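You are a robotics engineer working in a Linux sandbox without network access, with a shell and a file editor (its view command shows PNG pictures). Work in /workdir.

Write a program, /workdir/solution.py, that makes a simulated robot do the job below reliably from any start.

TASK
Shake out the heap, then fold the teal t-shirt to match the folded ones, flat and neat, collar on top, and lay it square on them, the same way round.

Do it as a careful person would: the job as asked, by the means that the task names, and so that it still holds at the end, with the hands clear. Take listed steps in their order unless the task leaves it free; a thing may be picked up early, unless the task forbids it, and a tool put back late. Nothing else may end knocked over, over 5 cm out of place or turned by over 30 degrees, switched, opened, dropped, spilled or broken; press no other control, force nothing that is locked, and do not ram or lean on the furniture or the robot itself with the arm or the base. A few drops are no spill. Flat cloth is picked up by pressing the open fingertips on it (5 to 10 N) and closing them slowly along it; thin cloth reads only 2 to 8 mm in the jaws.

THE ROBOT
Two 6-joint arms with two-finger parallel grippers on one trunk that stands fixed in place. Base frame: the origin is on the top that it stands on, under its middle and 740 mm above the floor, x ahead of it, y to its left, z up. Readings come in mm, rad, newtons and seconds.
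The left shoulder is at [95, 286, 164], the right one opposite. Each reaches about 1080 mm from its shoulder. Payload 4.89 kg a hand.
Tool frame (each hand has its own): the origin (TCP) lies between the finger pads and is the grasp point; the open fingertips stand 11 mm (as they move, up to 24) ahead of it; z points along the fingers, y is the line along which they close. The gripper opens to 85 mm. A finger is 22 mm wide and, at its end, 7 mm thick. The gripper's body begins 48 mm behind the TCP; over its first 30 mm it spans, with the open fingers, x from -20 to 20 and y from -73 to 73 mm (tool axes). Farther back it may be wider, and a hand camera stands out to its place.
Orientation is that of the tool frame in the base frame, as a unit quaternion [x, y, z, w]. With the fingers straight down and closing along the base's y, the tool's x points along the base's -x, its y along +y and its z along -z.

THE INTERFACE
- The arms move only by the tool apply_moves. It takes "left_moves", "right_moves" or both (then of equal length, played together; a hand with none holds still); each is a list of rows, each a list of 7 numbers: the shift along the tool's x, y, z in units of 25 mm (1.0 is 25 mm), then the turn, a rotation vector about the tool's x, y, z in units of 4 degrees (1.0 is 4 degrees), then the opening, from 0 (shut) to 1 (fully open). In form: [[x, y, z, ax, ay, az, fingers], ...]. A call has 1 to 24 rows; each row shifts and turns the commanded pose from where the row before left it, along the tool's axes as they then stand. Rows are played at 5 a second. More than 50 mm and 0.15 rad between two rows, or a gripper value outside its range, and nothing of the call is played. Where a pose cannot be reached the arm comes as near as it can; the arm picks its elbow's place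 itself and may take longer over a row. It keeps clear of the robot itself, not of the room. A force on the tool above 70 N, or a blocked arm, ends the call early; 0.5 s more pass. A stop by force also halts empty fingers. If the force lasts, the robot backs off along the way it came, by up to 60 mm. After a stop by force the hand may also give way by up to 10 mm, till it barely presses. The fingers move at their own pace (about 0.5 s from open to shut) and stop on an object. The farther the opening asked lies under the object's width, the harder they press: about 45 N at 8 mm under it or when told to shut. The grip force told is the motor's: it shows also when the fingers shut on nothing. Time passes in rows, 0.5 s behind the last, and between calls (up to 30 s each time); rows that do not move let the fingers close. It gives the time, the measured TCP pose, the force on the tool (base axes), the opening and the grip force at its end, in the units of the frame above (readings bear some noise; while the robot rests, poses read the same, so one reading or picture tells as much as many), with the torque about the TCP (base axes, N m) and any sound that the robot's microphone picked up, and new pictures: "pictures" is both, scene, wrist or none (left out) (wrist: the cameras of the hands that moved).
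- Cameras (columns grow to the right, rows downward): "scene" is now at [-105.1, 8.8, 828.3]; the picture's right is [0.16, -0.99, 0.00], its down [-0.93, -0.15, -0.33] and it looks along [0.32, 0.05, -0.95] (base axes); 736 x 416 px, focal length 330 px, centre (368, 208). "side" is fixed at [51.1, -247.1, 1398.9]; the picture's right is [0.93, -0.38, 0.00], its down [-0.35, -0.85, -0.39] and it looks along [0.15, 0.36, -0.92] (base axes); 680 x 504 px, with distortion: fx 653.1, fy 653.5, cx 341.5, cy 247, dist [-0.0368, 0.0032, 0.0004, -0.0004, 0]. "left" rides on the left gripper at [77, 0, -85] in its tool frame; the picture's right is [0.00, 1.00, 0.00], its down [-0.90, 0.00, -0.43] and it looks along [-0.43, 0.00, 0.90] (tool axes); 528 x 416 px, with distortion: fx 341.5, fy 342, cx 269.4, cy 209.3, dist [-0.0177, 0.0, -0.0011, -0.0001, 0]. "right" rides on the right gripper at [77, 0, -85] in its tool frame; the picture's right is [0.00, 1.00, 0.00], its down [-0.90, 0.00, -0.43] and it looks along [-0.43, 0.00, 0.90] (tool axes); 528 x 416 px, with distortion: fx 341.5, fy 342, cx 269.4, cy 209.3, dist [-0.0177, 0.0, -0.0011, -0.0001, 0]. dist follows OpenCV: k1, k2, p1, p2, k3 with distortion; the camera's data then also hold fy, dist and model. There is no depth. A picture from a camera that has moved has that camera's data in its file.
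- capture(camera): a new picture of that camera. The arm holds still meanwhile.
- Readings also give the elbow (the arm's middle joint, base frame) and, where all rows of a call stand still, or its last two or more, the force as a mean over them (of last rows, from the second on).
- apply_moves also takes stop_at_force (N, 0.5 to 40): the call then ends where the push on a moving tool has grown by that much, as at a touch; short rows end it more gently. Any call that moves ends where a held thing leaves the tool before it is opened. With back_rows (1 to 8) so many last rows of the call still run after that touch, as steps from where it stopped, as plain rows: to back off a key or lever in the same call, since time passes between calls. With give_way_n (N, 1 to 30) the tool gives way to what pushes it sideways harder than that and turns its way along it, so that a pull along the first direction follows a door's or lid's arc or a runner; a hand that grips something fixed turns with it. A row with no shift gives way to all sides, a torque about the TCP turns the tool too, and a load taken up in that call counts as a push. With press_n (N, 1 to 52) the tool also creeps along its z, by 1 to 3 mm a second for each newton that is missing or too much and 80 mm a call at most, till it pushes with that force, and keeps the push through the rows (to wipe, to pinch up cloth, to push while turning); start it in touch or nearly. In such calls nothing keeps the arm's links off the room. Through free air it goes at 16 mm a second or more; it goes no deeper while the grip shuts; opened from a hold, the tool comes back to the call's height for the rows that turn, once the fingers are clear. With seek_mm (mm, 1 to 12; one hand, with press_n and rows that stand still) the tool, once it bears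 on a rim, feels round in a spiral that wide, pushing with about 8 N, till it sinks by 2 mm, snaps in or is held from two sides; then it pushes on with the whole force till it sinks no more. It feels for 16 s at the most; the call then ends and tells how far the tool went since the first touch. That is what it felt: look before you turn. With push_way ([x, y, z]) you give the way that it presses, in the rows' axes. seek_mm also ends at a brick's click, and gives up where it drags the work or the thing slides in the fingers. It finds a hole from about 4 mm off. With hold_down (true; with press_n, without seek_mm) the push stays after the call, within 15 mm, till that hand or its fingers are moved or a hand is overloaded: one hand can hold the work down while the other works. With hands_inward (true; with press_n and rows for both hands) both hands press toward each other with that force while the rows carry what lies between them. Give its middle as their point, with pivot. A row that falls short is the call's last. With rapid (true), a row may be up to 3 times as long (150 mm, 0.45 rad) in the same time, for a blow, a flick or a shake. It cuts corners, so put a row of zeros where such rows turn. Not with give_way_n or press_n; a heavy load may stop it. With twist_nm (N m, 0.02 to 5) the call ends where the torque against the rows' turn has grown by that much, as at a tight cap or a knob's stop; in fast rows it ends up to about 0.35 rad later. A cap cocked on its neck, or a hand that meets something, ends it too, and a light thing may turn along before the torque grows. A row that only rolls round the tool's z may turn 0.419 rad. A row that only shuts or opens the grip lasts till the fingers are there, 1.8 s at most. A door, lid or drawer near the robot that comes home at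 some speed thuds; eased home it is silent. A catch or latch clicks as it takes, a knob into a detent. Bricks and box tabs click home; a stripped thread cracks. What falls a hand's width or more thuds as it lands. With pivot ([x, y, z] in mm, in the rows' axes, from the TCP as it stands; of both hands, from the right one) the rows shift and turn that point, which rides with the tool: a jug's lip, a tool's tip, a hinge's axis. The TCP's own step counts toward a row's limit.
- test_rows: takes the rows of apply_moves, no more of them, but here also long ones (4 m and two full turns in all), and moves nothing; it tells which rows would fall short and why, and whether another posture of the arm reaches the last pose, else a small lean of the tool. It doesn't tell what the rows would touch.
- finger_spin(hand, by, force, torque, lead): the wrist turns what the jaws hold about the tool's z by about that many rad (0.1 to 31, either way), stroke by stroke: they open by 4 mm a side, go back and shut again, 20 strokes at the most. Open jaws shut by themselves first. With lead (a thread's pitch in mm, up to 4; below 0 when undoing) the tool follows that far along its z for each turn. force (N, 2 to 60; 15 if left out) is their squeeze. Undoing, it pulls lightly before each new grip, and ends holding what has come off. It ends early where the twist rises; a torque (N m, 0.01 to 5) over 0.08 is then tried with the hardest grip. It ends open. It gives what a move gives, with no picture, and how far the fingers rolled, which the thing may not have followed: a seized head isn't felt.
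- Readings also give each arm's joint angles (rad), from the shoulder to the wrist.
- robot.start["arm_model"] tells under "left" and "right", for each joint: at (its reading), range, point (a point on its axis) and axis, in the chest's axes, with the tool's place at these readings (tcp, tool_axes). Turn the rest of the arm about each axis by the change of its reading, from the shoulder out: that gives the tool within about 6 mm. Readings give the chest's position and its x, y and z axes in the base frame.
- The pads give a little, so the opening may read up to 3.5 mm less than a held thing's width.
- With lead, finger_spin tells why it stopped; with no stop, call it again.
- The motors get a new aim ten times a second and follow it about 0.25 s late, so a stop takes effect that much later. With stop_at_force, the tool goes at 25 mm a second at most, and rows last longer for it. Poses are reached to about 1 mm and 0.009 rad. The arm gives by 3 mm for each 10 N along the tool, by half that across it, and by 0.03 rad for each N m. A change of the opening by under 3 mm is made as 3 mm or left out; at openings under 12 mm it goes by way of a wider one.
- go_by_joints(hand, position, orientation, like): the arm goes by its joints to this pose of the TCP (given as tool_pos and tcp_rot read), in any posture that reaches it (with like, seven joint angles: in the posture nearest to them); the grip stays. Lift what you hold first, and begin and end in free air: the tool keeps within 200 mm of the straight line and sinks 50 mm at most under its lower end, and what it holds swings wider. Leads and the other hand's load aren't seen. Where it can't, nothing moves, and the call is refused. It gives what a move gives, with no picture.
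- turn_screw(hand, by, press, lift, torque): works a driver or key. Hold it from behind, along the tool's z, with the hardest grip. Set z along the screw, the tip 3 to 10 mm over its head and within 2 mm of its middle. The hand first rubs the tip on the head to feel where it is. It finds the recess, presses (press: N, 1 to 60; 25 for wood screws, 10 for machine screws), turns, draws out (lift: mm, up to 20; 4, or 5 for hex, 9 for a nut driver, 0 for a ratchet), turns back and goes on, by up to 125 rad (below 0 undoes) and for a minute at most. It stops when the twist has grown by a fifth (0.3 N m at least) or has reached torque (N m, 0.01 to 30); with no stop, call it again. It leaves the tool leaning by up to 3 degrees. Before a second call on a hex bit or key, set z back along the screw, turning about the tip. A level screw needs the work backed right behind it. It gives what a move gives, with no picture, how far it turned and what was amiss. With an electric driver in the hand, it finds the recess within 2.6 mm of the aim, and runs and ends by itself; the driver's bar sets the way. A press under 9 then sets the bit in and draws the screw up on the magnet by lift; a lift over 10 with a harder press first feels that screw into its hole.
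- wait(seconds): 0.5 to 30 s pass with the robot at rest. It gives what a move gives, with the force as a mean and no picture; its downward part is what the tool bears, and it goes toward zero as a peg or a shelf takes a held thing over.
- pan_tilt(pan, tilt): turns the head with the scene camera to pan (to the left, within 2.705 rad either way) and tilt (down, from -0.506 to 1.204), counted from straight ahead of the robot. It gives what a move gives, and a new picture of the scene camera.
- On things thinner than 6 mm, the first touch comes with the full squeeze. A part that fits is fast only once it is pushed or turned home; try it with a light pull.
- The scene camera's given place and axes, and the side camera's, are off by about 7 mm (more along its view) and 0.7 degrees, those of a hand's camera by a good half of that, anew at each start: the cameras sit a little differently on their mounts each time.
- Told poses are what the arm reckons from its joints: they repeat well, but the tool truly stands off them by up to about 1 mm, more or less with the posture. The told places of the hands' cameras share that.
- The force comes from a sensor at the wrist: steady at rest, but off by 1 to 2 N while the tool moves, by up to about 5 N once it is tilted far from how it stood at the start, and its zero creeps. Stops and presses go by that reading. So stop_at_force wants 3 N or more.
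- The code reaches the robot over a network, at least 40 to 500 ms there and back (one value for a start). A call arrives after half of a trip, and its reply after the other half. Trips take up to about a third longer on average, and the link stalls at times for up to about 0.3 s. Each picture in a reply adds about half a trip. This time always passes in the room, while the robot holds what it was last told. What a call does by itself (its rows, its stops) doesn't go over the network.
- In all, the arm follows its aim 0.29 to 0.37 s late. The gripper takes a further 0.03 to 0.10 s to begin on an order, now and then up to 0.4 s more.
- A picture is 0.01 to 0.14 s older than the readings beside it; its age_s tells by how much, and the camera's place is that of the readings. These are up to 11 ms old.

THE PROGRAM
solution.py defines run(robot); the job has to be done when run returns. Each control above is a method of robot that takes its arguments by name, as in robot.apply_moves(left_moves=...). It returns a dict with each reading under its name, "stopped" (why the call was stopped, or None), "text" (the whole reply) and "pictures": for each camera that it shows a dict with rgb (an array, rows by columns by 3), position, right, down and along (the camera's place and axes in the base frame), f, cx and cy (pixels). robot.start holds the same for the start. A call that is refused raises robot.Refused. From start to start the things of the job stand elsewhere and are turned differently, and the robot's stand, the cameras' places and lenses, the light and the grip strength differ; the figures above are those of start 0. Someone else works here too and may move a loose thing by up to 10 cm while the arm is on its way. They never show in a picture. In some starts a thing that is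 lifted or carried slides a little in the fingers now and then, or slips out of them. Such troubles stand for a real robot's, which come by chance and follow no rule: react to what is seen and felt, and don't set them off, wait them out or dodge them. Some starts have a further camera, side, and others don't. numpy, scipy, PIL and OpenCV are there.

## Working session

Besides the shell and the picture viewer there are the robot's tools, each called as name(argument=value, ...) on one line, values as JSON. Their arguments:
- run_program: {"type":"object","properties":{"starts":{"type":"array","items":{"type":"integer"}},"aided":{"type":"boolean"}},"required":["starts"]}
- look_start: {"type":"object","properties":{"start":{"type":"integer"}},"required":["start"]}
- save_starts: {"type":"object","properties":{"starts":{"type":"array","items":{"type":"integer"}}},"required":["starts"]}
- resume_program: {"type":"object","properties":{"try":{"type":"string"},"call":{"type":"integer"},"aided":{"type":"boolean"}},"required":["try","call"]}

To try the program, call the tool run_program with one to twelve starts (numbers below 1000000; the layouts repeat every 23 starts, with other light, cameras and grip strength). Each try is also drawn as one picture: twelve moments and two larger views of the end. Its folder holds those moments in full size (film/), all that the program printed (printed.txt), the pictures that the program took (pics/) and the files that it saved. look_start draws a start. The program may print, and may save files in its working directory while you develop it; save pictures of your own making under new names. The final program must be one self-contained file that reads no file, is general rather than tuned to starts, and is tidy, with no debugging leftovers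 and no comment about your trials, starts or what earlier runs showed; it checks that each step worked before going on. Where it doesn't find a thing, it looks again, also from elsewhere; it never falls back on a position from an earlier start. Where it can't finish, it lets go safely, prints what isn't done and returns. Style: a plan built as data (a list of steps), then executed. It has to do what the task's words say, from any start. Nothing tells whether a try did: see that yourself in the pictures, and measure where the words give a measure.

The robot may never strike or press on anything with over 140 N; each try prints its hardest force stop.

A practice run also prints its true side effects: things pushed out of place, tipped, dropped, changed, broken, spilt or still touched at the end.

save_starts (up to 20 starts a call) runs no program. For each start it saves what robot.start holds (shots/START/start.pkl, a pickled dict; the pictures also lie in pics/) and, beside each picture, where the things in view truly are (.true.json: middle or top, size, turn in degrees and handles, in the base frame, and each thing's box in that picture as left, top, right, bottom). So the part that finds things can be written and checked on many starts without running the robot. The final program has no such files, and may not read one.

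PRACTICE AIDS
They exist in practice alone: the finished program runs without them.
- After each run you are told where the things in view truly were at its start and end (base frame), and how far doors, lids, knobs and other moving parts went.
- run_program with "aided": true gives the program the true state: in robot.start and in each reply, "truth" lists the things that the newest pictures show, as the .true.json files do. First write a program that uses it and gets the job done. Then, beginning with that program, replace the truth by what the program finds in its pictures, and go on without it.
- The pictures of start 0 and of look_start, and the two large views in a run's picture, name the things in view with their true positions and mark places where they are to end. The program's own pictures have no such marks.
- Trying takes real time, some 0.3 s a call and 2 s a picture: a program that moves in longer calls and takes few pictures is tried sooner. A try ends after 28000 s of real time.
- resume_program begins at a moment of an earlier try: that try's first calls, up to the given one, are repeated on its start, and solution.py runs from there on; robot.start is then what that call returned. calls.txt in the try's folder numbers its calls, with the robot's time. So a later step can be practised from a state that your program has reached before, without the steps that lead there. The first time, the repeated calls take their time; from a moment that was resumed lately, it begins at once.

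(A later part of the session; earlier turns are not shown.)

```bash
cd /workdir; cat dev/dbg.py dev/tail.py dev/mock.py dev/lib.py; cat dev/t4.py; cat /tmp/t4.txt
```

```text
import time as _time, pickle as _pickle, os as _os, re as _re, sys as _sys
_T0 = _time.time(); _LOG = open("log.txt", "w"); _N = [0]
START = int(_re.findall(r"start(\d+)", _os.getcwd() + "start11")[0])
def log(*a):
    _print(*[np.round(x, 1).tolist() if isinstance(x, np.ndarray) else round(x, 2) if isinstance(x, float) else x for x in a], file=_LOG, flush=True)
_print = print
def print(*a): log("!!", *a); _print(*a)
_call = Arms.call
def _fr(f): return None if f is None else (*f.origin.tolist(), f.angle)
def _logged(self, control, **arguments):
    r = _call(self, control, **arguments); _N[0] += 1
    f = _sys._getframe(1); names = []
    while f and f.f_code.co_name != "run":
        if f.f_code.co_name not in ("send", "play", "<module>", "picture", "<dictcomp>", "<listcomp>", "<lambda>", "go", "view", "wrapped"): names.append(f.f_code.co_name)
        f = f.f_back
    s = f"#{_N[0]} t={r['clock']:.1f} real={_time.time()-_T0:.0f} cpu={_time.process_time():.0f} {arguments.get('camera','')} {'<'.join(names)}"
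    if control != "capture":
        for h in HANDS:
            if h + "_moves" in arguments or control == "wait":
                s += f" | {h[0]} {np.round(self.tip(h)).astype(int).tolist()} F{r[h+'_ft_force']} w{r[h+'_width']}"
    if r["stopped"]: s += " STOP " + r["stopped"][:70]
    for l in r.get("text", "").splitlines():
        if "out of reach" in l: s += " SHORT " + l[:10] + l[l.find("(row"):]
    if "SHORT" in s or (r["stopped"] and "stop_at_force" not in arguments): s += f" Q {self.joints('left').round(2).tolist()} {self.joints('right').round(2).tolist()}"
    log(s)
    for c, p in (r.get("pictures") or {}).items():
        site = getattr(self, "site", None)
        _pickle.dump(dict(p, names=names, frames={k: _fr(getattr(self, k, None)) for k in ("lane", "bed", "shirt", "trail")}, pile=site and _fr(site.pile),
                          state={k: v for k, v in r.items() if k not in ("pictures", "text")}), open(f"p{_N[0]:03d}_{c}.pkl", "wb"))
    t = truth(r)
    if t and r.get("pictures"): log("     truth", t["own_corners"], "neck", t["neck"], "open", t["lies_open"], "top", t["top_z"])
    return r
Arms.call = _logged
def truth(r, name="teal t-shirt"):
    T = r.get("truth") or []
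    for t in (T if isinstance(T, list) else T["things"]):
        if t["name"] == name: return t

def _watch(owner, name, show):
    inner = owner[name] if isinstance(owner, dict) else getattr(owner, name)
    def wrapped(*a, **k):
        r = inner(*a, **k); log("    ", name, show(r, *a)); return r
    owner.__setitem__(name, wrapped) if isinstance(owner, dict) else setattr(owner, name, wrapped)
_watch(globals(), "find_neck", lambda r, line, e=None: f"{line[r[0]].round()} misfit {r[1]:.1f} expected {e is not None and e.round()} area {cv2.contourArea(line.astype(np.float32))/1e3:.0f}")
_watch(globals(), "choose_bed", lambda r, site: r and (r.origin, round(np.degrees(r.angle))))
_watch(globals(), "choose_trail", lambda r, *a: r and (r.origin, round(np.degrees(r.angle))))
_watch(globals(), "choose_lane", lambda r, site: r and (r.origin, round(np.degrees(r.angle))))
_watch(globals(), "plan_lift", lambda r, site, take, *a: (take.grips.round().tolist(), r and (r[0] and list(r[0]), True)))
_watch(globals(), "find_hem", lambda r, line, f: f"{line[r[1]].round()} misfit {r[0]:.1f} half {r[2]}")
_watch(globals(), "fit_box", lambda r, *a: f"{r[0].origin.round()} {np.degrees(r[0].angle):.0f} size {(2*r[1]).round()} out {r[2].max():.0f} in {r[2].min():.0f}")
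_watch(globals(), "measure_pile", lambda r, *a: r and (r.origin.round().tolist(), round(np.degrees(r.angle), 1)))
_watch(Job, "flatness", lambda r, *a: np.round(r, 3).tolist())
_watch(Job, "neatness", lambda r, *a: np.round(r, 2).tolist())
_watch(Job, "hang", lambda r, *a: round(r))

_run = run
def run(robot):
    try:
        _run(robot)
    except Exception:
        import traceback
        log(traceback.format_exc()); print("EXC", traceback.format_exc().strip().splitlines()[-1])
"""Stand-in for the robot with painted pictures: checks control flow and that calls are well formed."""
import os, runpy, time
exec(open('/workdir/dev/lib.py').read())
def texture(f):
    v=load(f); m=max(blobs(solid(v)),key=lambda b:area(b&(norm(GRID-[380,-60])<200))); return v.rgb,m
class Mock:
    class Refused(Exception): pass
    def __init__(s, n):
        s.start=pickle.load(open(f'/workdir/shots/{n}/start.pkl','rb')); s.st=dict(s.start); s.eyes=Eyes(s)
        v,table,s.pile=site_of(n); s.bg=np.where((table>0)[...,None],np.uint8([170,125,80]),np.uint8([130,125,125]))
        m=solid(v)&~filled(s.pile(CORNERS*(PILE_HALF+45)))&(table>0); s.cloth=[(blobs(m)[0],(50,125,125))]
        s.D=texture('/workdir/runs/012_start14/p025_right.pkl'); s.sides=set(); s.cam=dict(s.start['pictures']['scene']); s.cpu=time.process_time()
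    def out(s,**k): return {**s.st,'pictures':{},'stopped':None,**k}
    def frames(s):
        f=sys._getframe(); d={}
        while f: d.setdefault(f.f_code.co_name,f.f_locals); f=f.f_back
        return d
    def released(s):
        d=s.frames(); job=d['run']['job']; T=(50,125,125)
        if 'lay_line' in d:
            F=job.trail; s.cloth=[(filled(F([[-235,0],[-100,50],[100,70],[235,0],[0,-60]]))&(job.site.posts>0),T)]
        elif 'spread_once' in d:
            F=Frame(job.lane([-35,0]),job.lane.angle); m=filled(F(EDGE*[1,1])); P=F.local(GRID); m&=(P[...,0]>-130)&(job.site.posts>0)
            s.cloth=[(m,T)]+([(filled(F(GEM+[GEM_AT,0])),(120,70,170))] if int(os.environ.get('UP',1)) else [])
        elif 'lay_flat' in d: s.F=Frame(job.bed.origin+[4,-6],job.bed.angle+.03); s.sides=set(); s.cloth=[(filled(s.F(EDGE)),T)]
        elif 'fold_side' in d:
            s.sides.add(d['fold_side']['side']); E=EDGE.copy(); E[:,1]=np.clip(E[:,1],-107 if -1 in s.sides else -999,107 if 1 in s.sides else 999); s.cloth=[(filled(s.F(E)),T)]
        elif 'fold_half' in d: s.cloth=[(filled(s.F(CORNERS*[117,107]+[117,0])),T)]
        elif 'stack' in d: s.cloth=[]
    def apply_moves(s,**k):
        lim=3 if k.get('rapid') else 1; opened=False
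        for h in HANDS:
            rows=k.get(h+'_moves')
            if not rows: continue
            assert len(rows)<=24
            p=np.array(s.st[h+'_tool_pos'],float); R=Rotation.from_quat(s.st[h+'_tcp_rot']).as_matrix()
            for r in rows:
                r=np.array(r); assert norm(r[:3])*25<=50*lim and np.radians(norm(r[3:6])*4)<=0.15*lim and 0<=r[6]<=1, r
                p=p+R@r[:3]*25*(0.45 if 'stop_at_force' in k else 1); R=R@spin(np.radians(r[3:6]*4)*(0.45 if 'stop_at_force' in k else 1))
            q=inverse(h,p,R)[0]; opened|=s.st[h+'_width']<10 and rows[-1][6]>0
            s.st.update({h+'_tool_pos':p.tolist(),h+'_tcp_rot':Rotation.from_matrix(R).as_quat().tolist(),h+'_joint angles':np.insert(q,2,0).tolist(),h+'_width':max(4.5,85*rows[-1][6])})
            n=len(rows)
        s.st['clock']+=0.7+0.2*n
        if opened: s.released()
        return s.out(stopped='force' if 'stop_at_force' in k else None)
    def render(s,cam):
        d=s.frames()
        top=s.bg.copy()
        for m,c in s.cloth: top[m]=c[m] if np.ndim(c)==3 else c
        pile=np.zeros_like(top); pile[filled(s.pile(CORNERS*PILE_HALF))]=(50,125,125); pile[filled(s.pile(GEM*[-1,1]+[35,0]))]=(120,70,170)
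        h,w=cam['rgb'].shape[:2]; u,v=np.meshgrid(np.arange(w),np.arange(h)); cam={**cam,'dist':[0.]*5,'fy':cam['f']}
        ray=np.asarray(cam['along'])+((u-cam['cx'])/cam['f'])[...,None]*cam['right']+((v-cam['cy'])/cam['f'])[...,None]*cam['down']
        def at_z(im,z):
            P=cam['position']+ray*((z-cam['position'][2])/np.minimum(ray[...,2],-1e-3))[...,None]; c=((P[...,:2]-CORNER)/CELL).astype(np.float32)
            return cv2.remap(im,c[...,1],c[...,0],cv2.INTER_NEAREST)
        a,b=at_z(top,4),at_z(pile,45); cam['rgb']=np.where(b.any(-1,keepdims=True),b,a); return cam
    def capture(s,camera):
        m=s.eyes.mounts[camera]; p=np.array(s.st[camera+'_tool_pos']); R=Rotation.from_quat(s.st[camera+'_tcp_rot']).as_matrix()
        return s.out(pictures={camera:s.render({**m,'position':p+R@m['position'],**{k:R@m[k] for k in ('right','down','along')}})})
    def pan_tilt(s,pan,tilt):
        s.st['clock']+=1.4; a=np.array([np.cos(pan)*np.cos(tilt),np.sin(pan)*np.cos(tilt),-np.sin(tilt)]); r=np.array([np.sin(pan),-np.cos(pan),0])
        return s.out(pictures={'scene':s.render({**s.cam,'position':np.array(s.cam['position']),'along':a,'right':r,'down':np.cross(a,r)})})
    def wait(s,seconds): s.st['clock']+=seconds; return s.out()
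if __name__=='__main__':
  for n in map(int,sys.argv[1:]):
    d=f'/tmp/mock/m_start{n}'; os.system(f'rm -rf {d}'); os.makedirs(d); os.chdir(d); t=time.process_time(); M=Mock(n)
    runpy.run_path('/workdir/solution.py')['run'](M)
    print('==',n,'clock %.0f cpu %.0f'%(M.st['clock'],time.process_time()-t),flush=True)
import glob,sys,pickle,json
sys.path.insert(0,'/workdir/dev')
exec(''.join(open(f).read() for f in sorted(glob.glob('/workdir/src/[a-y]_*.py'))))
PILES = {0: (539.0, 343.0, 25.0), 1: (312.0, 255.0, 102.0), 2: (428.0, 330.0, 32.0), 3: (432.0, 304.0, 36.0), 4: (279.0, 285.0, 88.0), 5: (193.0, 215.0, 87.0), 6: (168.0, -214.0, -101.0), 7: (459.0, 195.0, 27.0), 8: (516.0, 322.0, 38.0), 9: (521.0, 280.0, 58.0), 10: (334.0, 252.0, 72.0), 11: (391.0, 395.0, 98.0), 12: (320.0, 317.0, 77.0), 13: (359.0, 317.0, 79.0), 14: (311.0, 369.0, 66.0), 15: (435.0, 225.0, 52.0), 16: (356.0, 333.0, 96.0), 17: (433.0, 185.0, 43.0), 18: (310.0, 472.0, 111.0), 19: (483.0, 198.0, 49.0), 20: (370.0, 362.0, 115.0), 21: (345.0, 370.0, 66.0), 22: (182.0, -212.0, -98.0)}
def pile_of(n): x,y,a=PILES[n%23]; return Frame((x,y),np.radians(a-90))
from mont import mont
class _R: pass
def load(f,z=4.0):
    p=pickle.load(open(f,'rb')); r=_R(); r.start=p['state']; return View(p,robot_cover(Hands(r),f.split('_')[-1][:-4],p),z)
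def px(P): return np.round((np.asarray(P)[...,:2]-CORNER)[...,::-1]/CELL).astype(np.int32)
def draw(im,P,col=(0,0,255),closed=True): cv2.polylines(im,[px(P)],closed,col,1)
def crop(im,x0,x1,y0,y1):
    (a,b),(c,d)=px([[x0,y0],[x1,y1]]); return im[max(b,0):d,max(a,0):c][::-1,::-1].copy()
def edge(im,m,col): cv2.drawContours(im,cv2.findContours(m.astype(np.uint8),cv2.RETR_LIST,cv2.CHAIN_APPROX_NONE)[0],-1,col,1)
def site_of(n):
    import os
    f=f'/workdir/runs/014_start{n}/p002_scene.pkl'
    if os.path.exists(f): v=load(f,0.)
    else:
        s=pickle.load(open(f'/workdir/shots/{n}/start.pkl','rb')); r=_R(); r.start=s; p=s['pictures']['scene']; v=View(p,robot_cover(Hands(r),'scene',p),0.)
    return v,find_table(v),pile_of(n)
def dataset(pat=''):
    import re
    un=lambda b:np.unpackbits(b)[:GRID.shape[0]*GRID.shape[1]].reshape(GRID.shape[:2])>0
    for key,d in pickle.load(open('/tmp/data.pkl','rb')).items():
        if d is None or not re.search(pat,key): continue
        v=View.__new__(View); v.__dict__.update(d['view']); v.rgb=cv2.imdecode(v.rgb,1)
        for k in ('teal','purple','wood','seen'): setattr(v,k,un(getattr(v,k)))
        yield key,v,un(d['cloth']),d['truth']
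exec(open('/workdir/dev/lib.py').read())
import time
for n in map(int,sys.argv[1:]):
    v,table,G=site_of(n); site=Site(table,G); t=time.time(); lane=choose_lane(site); t1=time.time(); bed=choose_bed(site)
    im=v.rgb[...,::-1].copy(); draw(im,G(CORNERS*BOARD_HALF),(0,0,255))
    if bed: draw(im,bed(EDGE),(0,255,255))
    if lane: draw(im,lane(np.vstack([LANE_EDGE,LANE_EDGE[::-1]*[1,-1]])),(255,255,255))
    f=lambda F:F and '%.0f %s'%(np.degrees(F.angle),F.origin.astype(int))
    print(n,'lane',f(lane),'bed',f(bed),'%.0f+%.0fs'%(t1-t,time.time()-t1),flush=True)
    pickle.dump((crop(im,-200,700,-500,500),'%d bed %s lane %s'%(n,f(bed),lane and round(np.degrees(lane.angle)))),open(f'/tmp/plan{n}.pkl','wb'))
    pickle.dump([F and (F.origin,F.angle) for F in (lane,bed)],open(f'/tmp/frames{n}.pkl','wb'))
0 lane 25 [258  82] bed -55 [258  64] 3+13s
1 lane 0 [ 264 -140] bed -25 [ 258 -188] 2+8s
2 lane 35 [198  28] bed -45 [282  58] 3+20s
3 lane 30 [180  -8] bed -45 [270  64] 2+18s
4 lane -20 [306 -68] bed -10 [348 -74] 2+9s
5 lane -15 [270 -98] bed -15 [ 294 -152] 2+11s
6 lane 0 [372  46] bed 35 [324 202] 3+25s
7 lane 30 [162 -26] bed -65 [252  40] 3+12s
8 lane -40 [252  40] bed -55 [276  46] 15+79s
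9 lane -45 [246  28] bed -55 [264  52] 24+30s
10 lane -40 [156 -38] bed None 3+21s
11 lane -5 [330  -2] bed 0 [354 -20] 3+10s
12 lane -20 [354 -32] bed -15 [372 -56] 3+12s
13 lane -5 [282 -50] bed -10 [ 300 -128] 3+13s
14 lane -5 [366 -20] bed -5 [372 -26] 3+11s
15 lane -35 [156 -32] bed -55 [264  34] 2+22s
16 lane -10 [330 -26] bed -10 [366 -44] 3+10s
17 lane -40 [150 -50] bed -60 [240  46] 2+19s
18 lane 0 [294  34] bed -10 [ 300 -128] 3+18s
19 lane 35 [162 -26] bed -60 [258  40] 3+7s
20 lane -5 [354  -8] bed 0 [366 -26] 3+10s
21 lane 0 [330 -38] bed -5 [354 -62] 3+12s
22 lane 5 [348  64] bed 40 [300 220] 3+21s
```

```bash
cd /workdir; cat /tmp/q20.py; cat dev/v2.py dev/v3.py dev/v6.py; ls runs | tail -30; ls shots; cat shots/0/pics/*scene*.true.json | head -60
```

```text
exec(open('/workdir/dev/lib.py').read())
ims=[];labs=[]
for n in (0,2,3,7,8,9,10,15,17,19,1,6):
    v,table,G=site_of(n); im=v.rgb[...,::-1].copy(); edge(im,table>0,(255,0,0)); draw(im,G(CORNERS*BOARD_HALF),(0,0,255))
    for p,r in zip(POSTS,POST_RADII): cv2.circle(im,tuple(px(p).tolist()),int(r/2),(0,0,255),1)
    lane,bed=[f and Frame(*f) for f in pickle.load(open(f'/tmp/frames{n}.pkl','rb'))]
    if bed: draw(im,bed(EDGE),(0,255,255))
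    ims.append(crop(im,-300,800,-800,800)); labs.append(str(n))
mont(ims,'/workdir/dev/a.png',4,0.6,labs)
# usage: v2.py cols scale filter rundirs... : wrist views laid flat, with frames, outline and neck
exec(open('/workdir/dev/lib.py').read())
import os,re
cols,scale,flt=int(sys.argv[1]),float(sys.argv[2]),sys.argv[3]; ims=[];labs=[]; HALF=int(os.environ.get('HALF',300)); ROW=os.environ.get('ROW')
def fr(t): return None if t is None else Frame(t[:2],t[2])
for pat in sys.argv[4:]:
  for d in sorted(glob.glob(pat if pat[0]=='/' else '/workdir/runs/'+pat),key=lambda d:(d.split('start')[0],int(d.split('start')[1]))):
    n0=len(ims)
    for f in sorted(glob.glob(d+'/p[0-9]*.pkl')):
        p=pickle.load(open(f,'rb')); name='<'.join(p['names'])
        if not re.search(flt,name): continue
        F={k:fr(v) for k,v in p['frames'].items()}; pile=fr(p['pile']); step=p['names'][-1]
        onpile='measure_pile' in name or 'check_stack' in name or 'neatness' in name
        z=65. if 'check_stack' in name or 'neatness' in name else 45. if onpile else 14. if step=='stack' else 4.
        v=load(f,z); im=v.rgb[...,::-1].copy(); lab=''
        C=pile if onpile else F['lane'] if step in('shake_out','lay_flat','lift_heap','hang_by_tip','spread_out') else F['shirt']
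        if C is None: C=Frame((330,0),0)
        if step in ('shake_out','lay_flat','spread_out'):
            m=blobs(solid(v)&~filled(pile(CORNERS*(PILE_HALF+20))))[0]; L=outline(m); pr=find_print(v,m); i,s=find_neck(L,pr and pr(HALF_EDGE[0])); lab=f'{"P" if pr else "-"}{s:.1f}'
            draw(im,L,(0,255,0)); cv2.circle(im,tuple(px(L[i]).tolist()),3,(0,0,255),-1)
            if pr: draw(im,pr([[234,52],[234,-52],[89,0]]),(255,255,255))
        elif onpile and pile: draw(im,pile(CORNERS*PILE_HALF),(0,255,255))
        elif step=='check_flat': draw(im,C(EDGE),(0,255,255))
        elif step in('fold_side','fold_half','stack','tidy'): draw(im,C(CORNERS*[234,107]),(0,255,255))
        T=p['state'].get('truth') or []
        for t in (T if isinstance(T,list) else T['things']):
            if t['name']=='teal t-shirt':
                for j,P in enumerate(t['own_corners']+[t['neck']]): cv2.drawMarker(im,tuple(px(P).tolist()),[(0,0,255),(0,0,255),(0,255,255),(0,255,255),(255,0,255)][j],cv2.MARKER_CROSS,7,1)
                lab+=f" z{t['top_z']:.0f}"
        a=np.arange(HALF,-HALF,-2/scale); P=C(np.stack(np.meshgrid(a,a,indexing='ij'),-1)); c=((P-CORNER)/CELL).astype(np.float32)
        ims.append(cv2.remap(im,c[...,1],c[...,0],cv2.INTER_LINEAR)); labs.append(d.split('start')[1]+' #'+os.path.basename(f)[1:4].lstrip('0')+' '+step[:9]+' '+lab)
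    if ROW:
        del ims[n0+cols:]; del labs[n0+cols:]
        while len(ims)<n0+cols: ims.append(np.zeros((9,9,3),np.uint8)); labs.append('')
mont(ims,'/workdir/dev/a.png',cols,1,labs)
# usage: v3.py cols scale rundirs... : each look at the loose shirt with the grips then taken
exec(open('/workdir/dev/lib.py').read())
import os,re
cols,scale=int(sys.argv[1]),float(sys.argv[2]); ims=[];labs=[]; HALF=int(os.environ.get('HALF',300)); SKIP=int(os.environ.get('SKIP',0))
def fr(t): return None if t is None else Frame(t[:2],t[2])
for pat in sys.argv[3:]:
  for d in sorted(glob.glob(pat if pat[0]=='/' else '/workdir/runs/'+pat),key=lambda d:(d.split('start')[0],int(d.split('start')[1]))):
    n0=len(ims); log=open(d+'/log.txt').read().splitlines(); shots=[]; cur=None
    for l in log:
        m=re.match(r'#(\d+) t=([\d.]+) real=\d+ cpu=\d+ (\w*) (\S*)(.*)',l)
        if not m: continue
        if m[3] in('left','right') and re.search('see<(shake|lay_flat|check_flat|lift_heap|hang_by|spread_out)',m[4]):
            if cur is None or cur['grips'] or cur['n']<int(m[1])-2: cur=dict(n=int(m[1]),cam=m[3],grips=[],by='',t=m[2]); shots.append(cur)
        elif cur and re.match('pinch<|squeeze<|grip<lift_heap',m[4]):
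            for h,x,y,z,w in re.findall(r'\| (\w) \[(-?\d+), (-?\d+), (-?\d+)\] F\[.*?\] w([\d.]+)',m[5]):
                if float(w)<25 and int(z)<60 and re.search('shake|lay_flat|lift_heap|hang_by|spread_out',m[4]): cur['grips'].append((h,int(x),int(y),float(w))); cur['by']=m[4].split('<')[-1]
    for s in shots[SKIP:]:
        f=d+'/p%03d_%s.pkl'%(s['n'],s['cam']); p=pickle.load(open(f,'rb')); F={k:fr(v) for k,v in p['frames'].items()}; pile=fr(p['pile'])
        v=load(f,4.); im=v.rgb[...,::-1].copy(); m=blobs(solid(v)&~filled(pile(CORNERS*(PILE_HALF+20))))[0]; L=outline(m); pr=find_print(v,m); i,sc=find_neck(L,pr and pr(HALF_EDGE[0])); lab=f'{"P" if pr else "-"}{sc:.1f}'
        cv2.circle(im,tuple(px(L[i]).tolist()),3,(255,255,255),-1)
        for h,x,y,w in s['grips']: cv2.circle(im,tuple(px([x,y]).tolist()),8,(0,255,0) if h=='l' else (0,140,255),2 if w>1 else 1)
        T=p['state'].get('truth') or []
        for t in (T if isinstance(T,list) else T['things']):
            if t['name']=='teal t-shirt':
                for j,P in enumerate(t['own_corners']+[t['neck']]): cv2.drawMarker(im,tuple(px(P).tolist()),[(0,0,255),(0,0,255),(0,255,255),(0,255,255),(255,0,255)][j],cv2.MARKER_CROSS,11,2)
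        C=Frame((GRID[m].min(0)+GRID[m].max(0))/2,0)
        a=np.arange(HALF,-HALF,-2/scale); c=((C(np.stack(np.meshgrid(a,a,indexing='ij'),-1))-CORNER)/CELL).astype(np.float32)
        ims.append(cv2.remap(im,c[...,1],c[...,0],cv2.INTER_AREA)); labs.append(d.split('start')[1]+'#%d %s %s'%(s['n'],s['by'][:3],lab))
    while len(ims)%cols: ims.append(np.zeros((9,9,3),np.uint8)); labs.append('')
mont(ims,'/workdir/dev/a.png',cols,1,labs)
# usage: v6.py cols scale filter rundirs : raw pictures
exec(open('/workdir/dev/lib.py').read())
import os,re
cols,scale,flt=int(sys.argv[1]),float(sys.argv[2]),sys.argv[3]; ims=[];labs=[]
for pat in sys.argv[4:]:
  for d in sorted(glob.glob('/workdir/runs/'+pat)):
    for f in sorted(glob.glob(d+'/p[0-9]*.pkl')):
        p=pickle.load(open(f,'rb'))
        if not re.search(flt,'<'.join(p['names'])+' '+f): continue
        im=p['rgb'][...,::-1].copy()
        if im.shape[1]>700: im=im[:,60:588]
        im=np.uint8(255*(im/255.)**0.75)
        ims.append(cv2.resize(im,None,fx=scale,fy=scale,interpolation=cv2.INTER_AREA)); labs.append(os.path.basename(d)[:3]+' '+os.path.basename(f)[1:-4])
mont(ims,'/workdir/dev/a.png',cols,1,labs)
016_start83
016_start85
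017_start101
017_start103
017_start104
017_start105
017_start106
017_start92
017_start93
017_start94
017_start95
017_start96
017_start97
017_start98
018_start106
019_start106
020_start106
021_start106
022_start115
022_start116
022_start117
022_start118
022_start120
022_start122
022_start123
022_start124
022_start130
022_start132
022_start133
022_start134
0
1
10
11
12
13
14
15
16
17
18
19
2
20
21
22
23
24
25
26
27
3
4
5
6
7
8
9
{"time_s": 0.0, "things": [{"name": "teal t-shirt", "centre": [158.0, 30.0, 30.0], "corners": [[180.0, -86.0, 6.0], [247.0, 78.0, 9.0], [198.0, 158.0, 15.0], [60.0, -11.0, 13.0]], "top_z": 88.0, "own_corners": [[140.0, 109.0, 2.0], [128.0, 27.0, 5.0], [77.0, 1.0, 1.0], [211.0, 121.0, 1.0]], "lies_open": 0.18, "neck": [184.0, -68.0, 9.0], "box": [330, 174, 421, 251]}, {"name": "folded teal t-shirt", "centre": [539.0, 343.0, 40.0], "size": [215.0, 244.0, 21.0], "yaw": 25.0, "tilt": 0, "foot_top_z": [30.0, 50.0], "box": [249, 37, 335, 107]}, {"name": "folded teal t-shirt", "centre": [531.0, 348.0, 19.0], "size": [215.0, 244.0, 21.0], "yaw": 22.0, "tilt": 0, "foot_top_z": [7.0, 31.0], "box": [251, 70, 333, 113]}, {"name": "shirt display board", "centre": [534.0, 346.0, 5.0], "size": [240.0, 290.0, 9.0], "yaw": 24.0, "tilt": 0, "foot_top_z": [0.0, 9.0], "box": [240, 40, 348, 123]}]}
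```

```bash
cd /workdir; export OMP_NUM_THREADS=1; sed -i 's/for n in (0,2,3,7,8,9,10,15,17,19,1,6)/for n in map(int,sys.argv[1:])/' /tmp/q20.py; python3 /tmp/q20.py 0 2 3 7 8 9 10 15 17 19 1 6 5 22 4 13; cat dev/mont.py
```

```text
import sys, cv2, numpy as np
def mont(files, out, cols=2, scale=1.0, labels=None):
    ims=[cv2.imread(f) if isinstance(f,str) else f for f in files]
    ims=[cv2.resize(i,None,fx=scale,fy=scale,interpolation=cv2.INTER_AREA if scale<1 else cv2.INTER_CUBIC) for i in ims]
    h=max(i.shape[0] for i in ims); w=max(i.shape[1] for i in ims)
    rows=(len(ims)+cols-1)//cols
    M=np.zeros((rows*h,cols*w,3),np.uint8)
    for k,i in enumerate(ims):
        r,c=divmod(k,cols); M[r*h:r*h+i.shape[0],c*w:c*w+i.shape[1]]=i
        lab=labels[k] if labels else (files[k][-32:] if isinstance(files[k],str) else str(k))
        cv2.putText(M,lab,(c*w+4,r*h+14),cv2.FONT_HERSHEY_SIMPLEX,0.45,(0,255,255),1)
    cv2.imwrite(out,M)
if __name__=='__main__':
    mont(sys.argv[4:],sys.argv[1],int(sys.argv[2]),float(sys.argv[3]))
```

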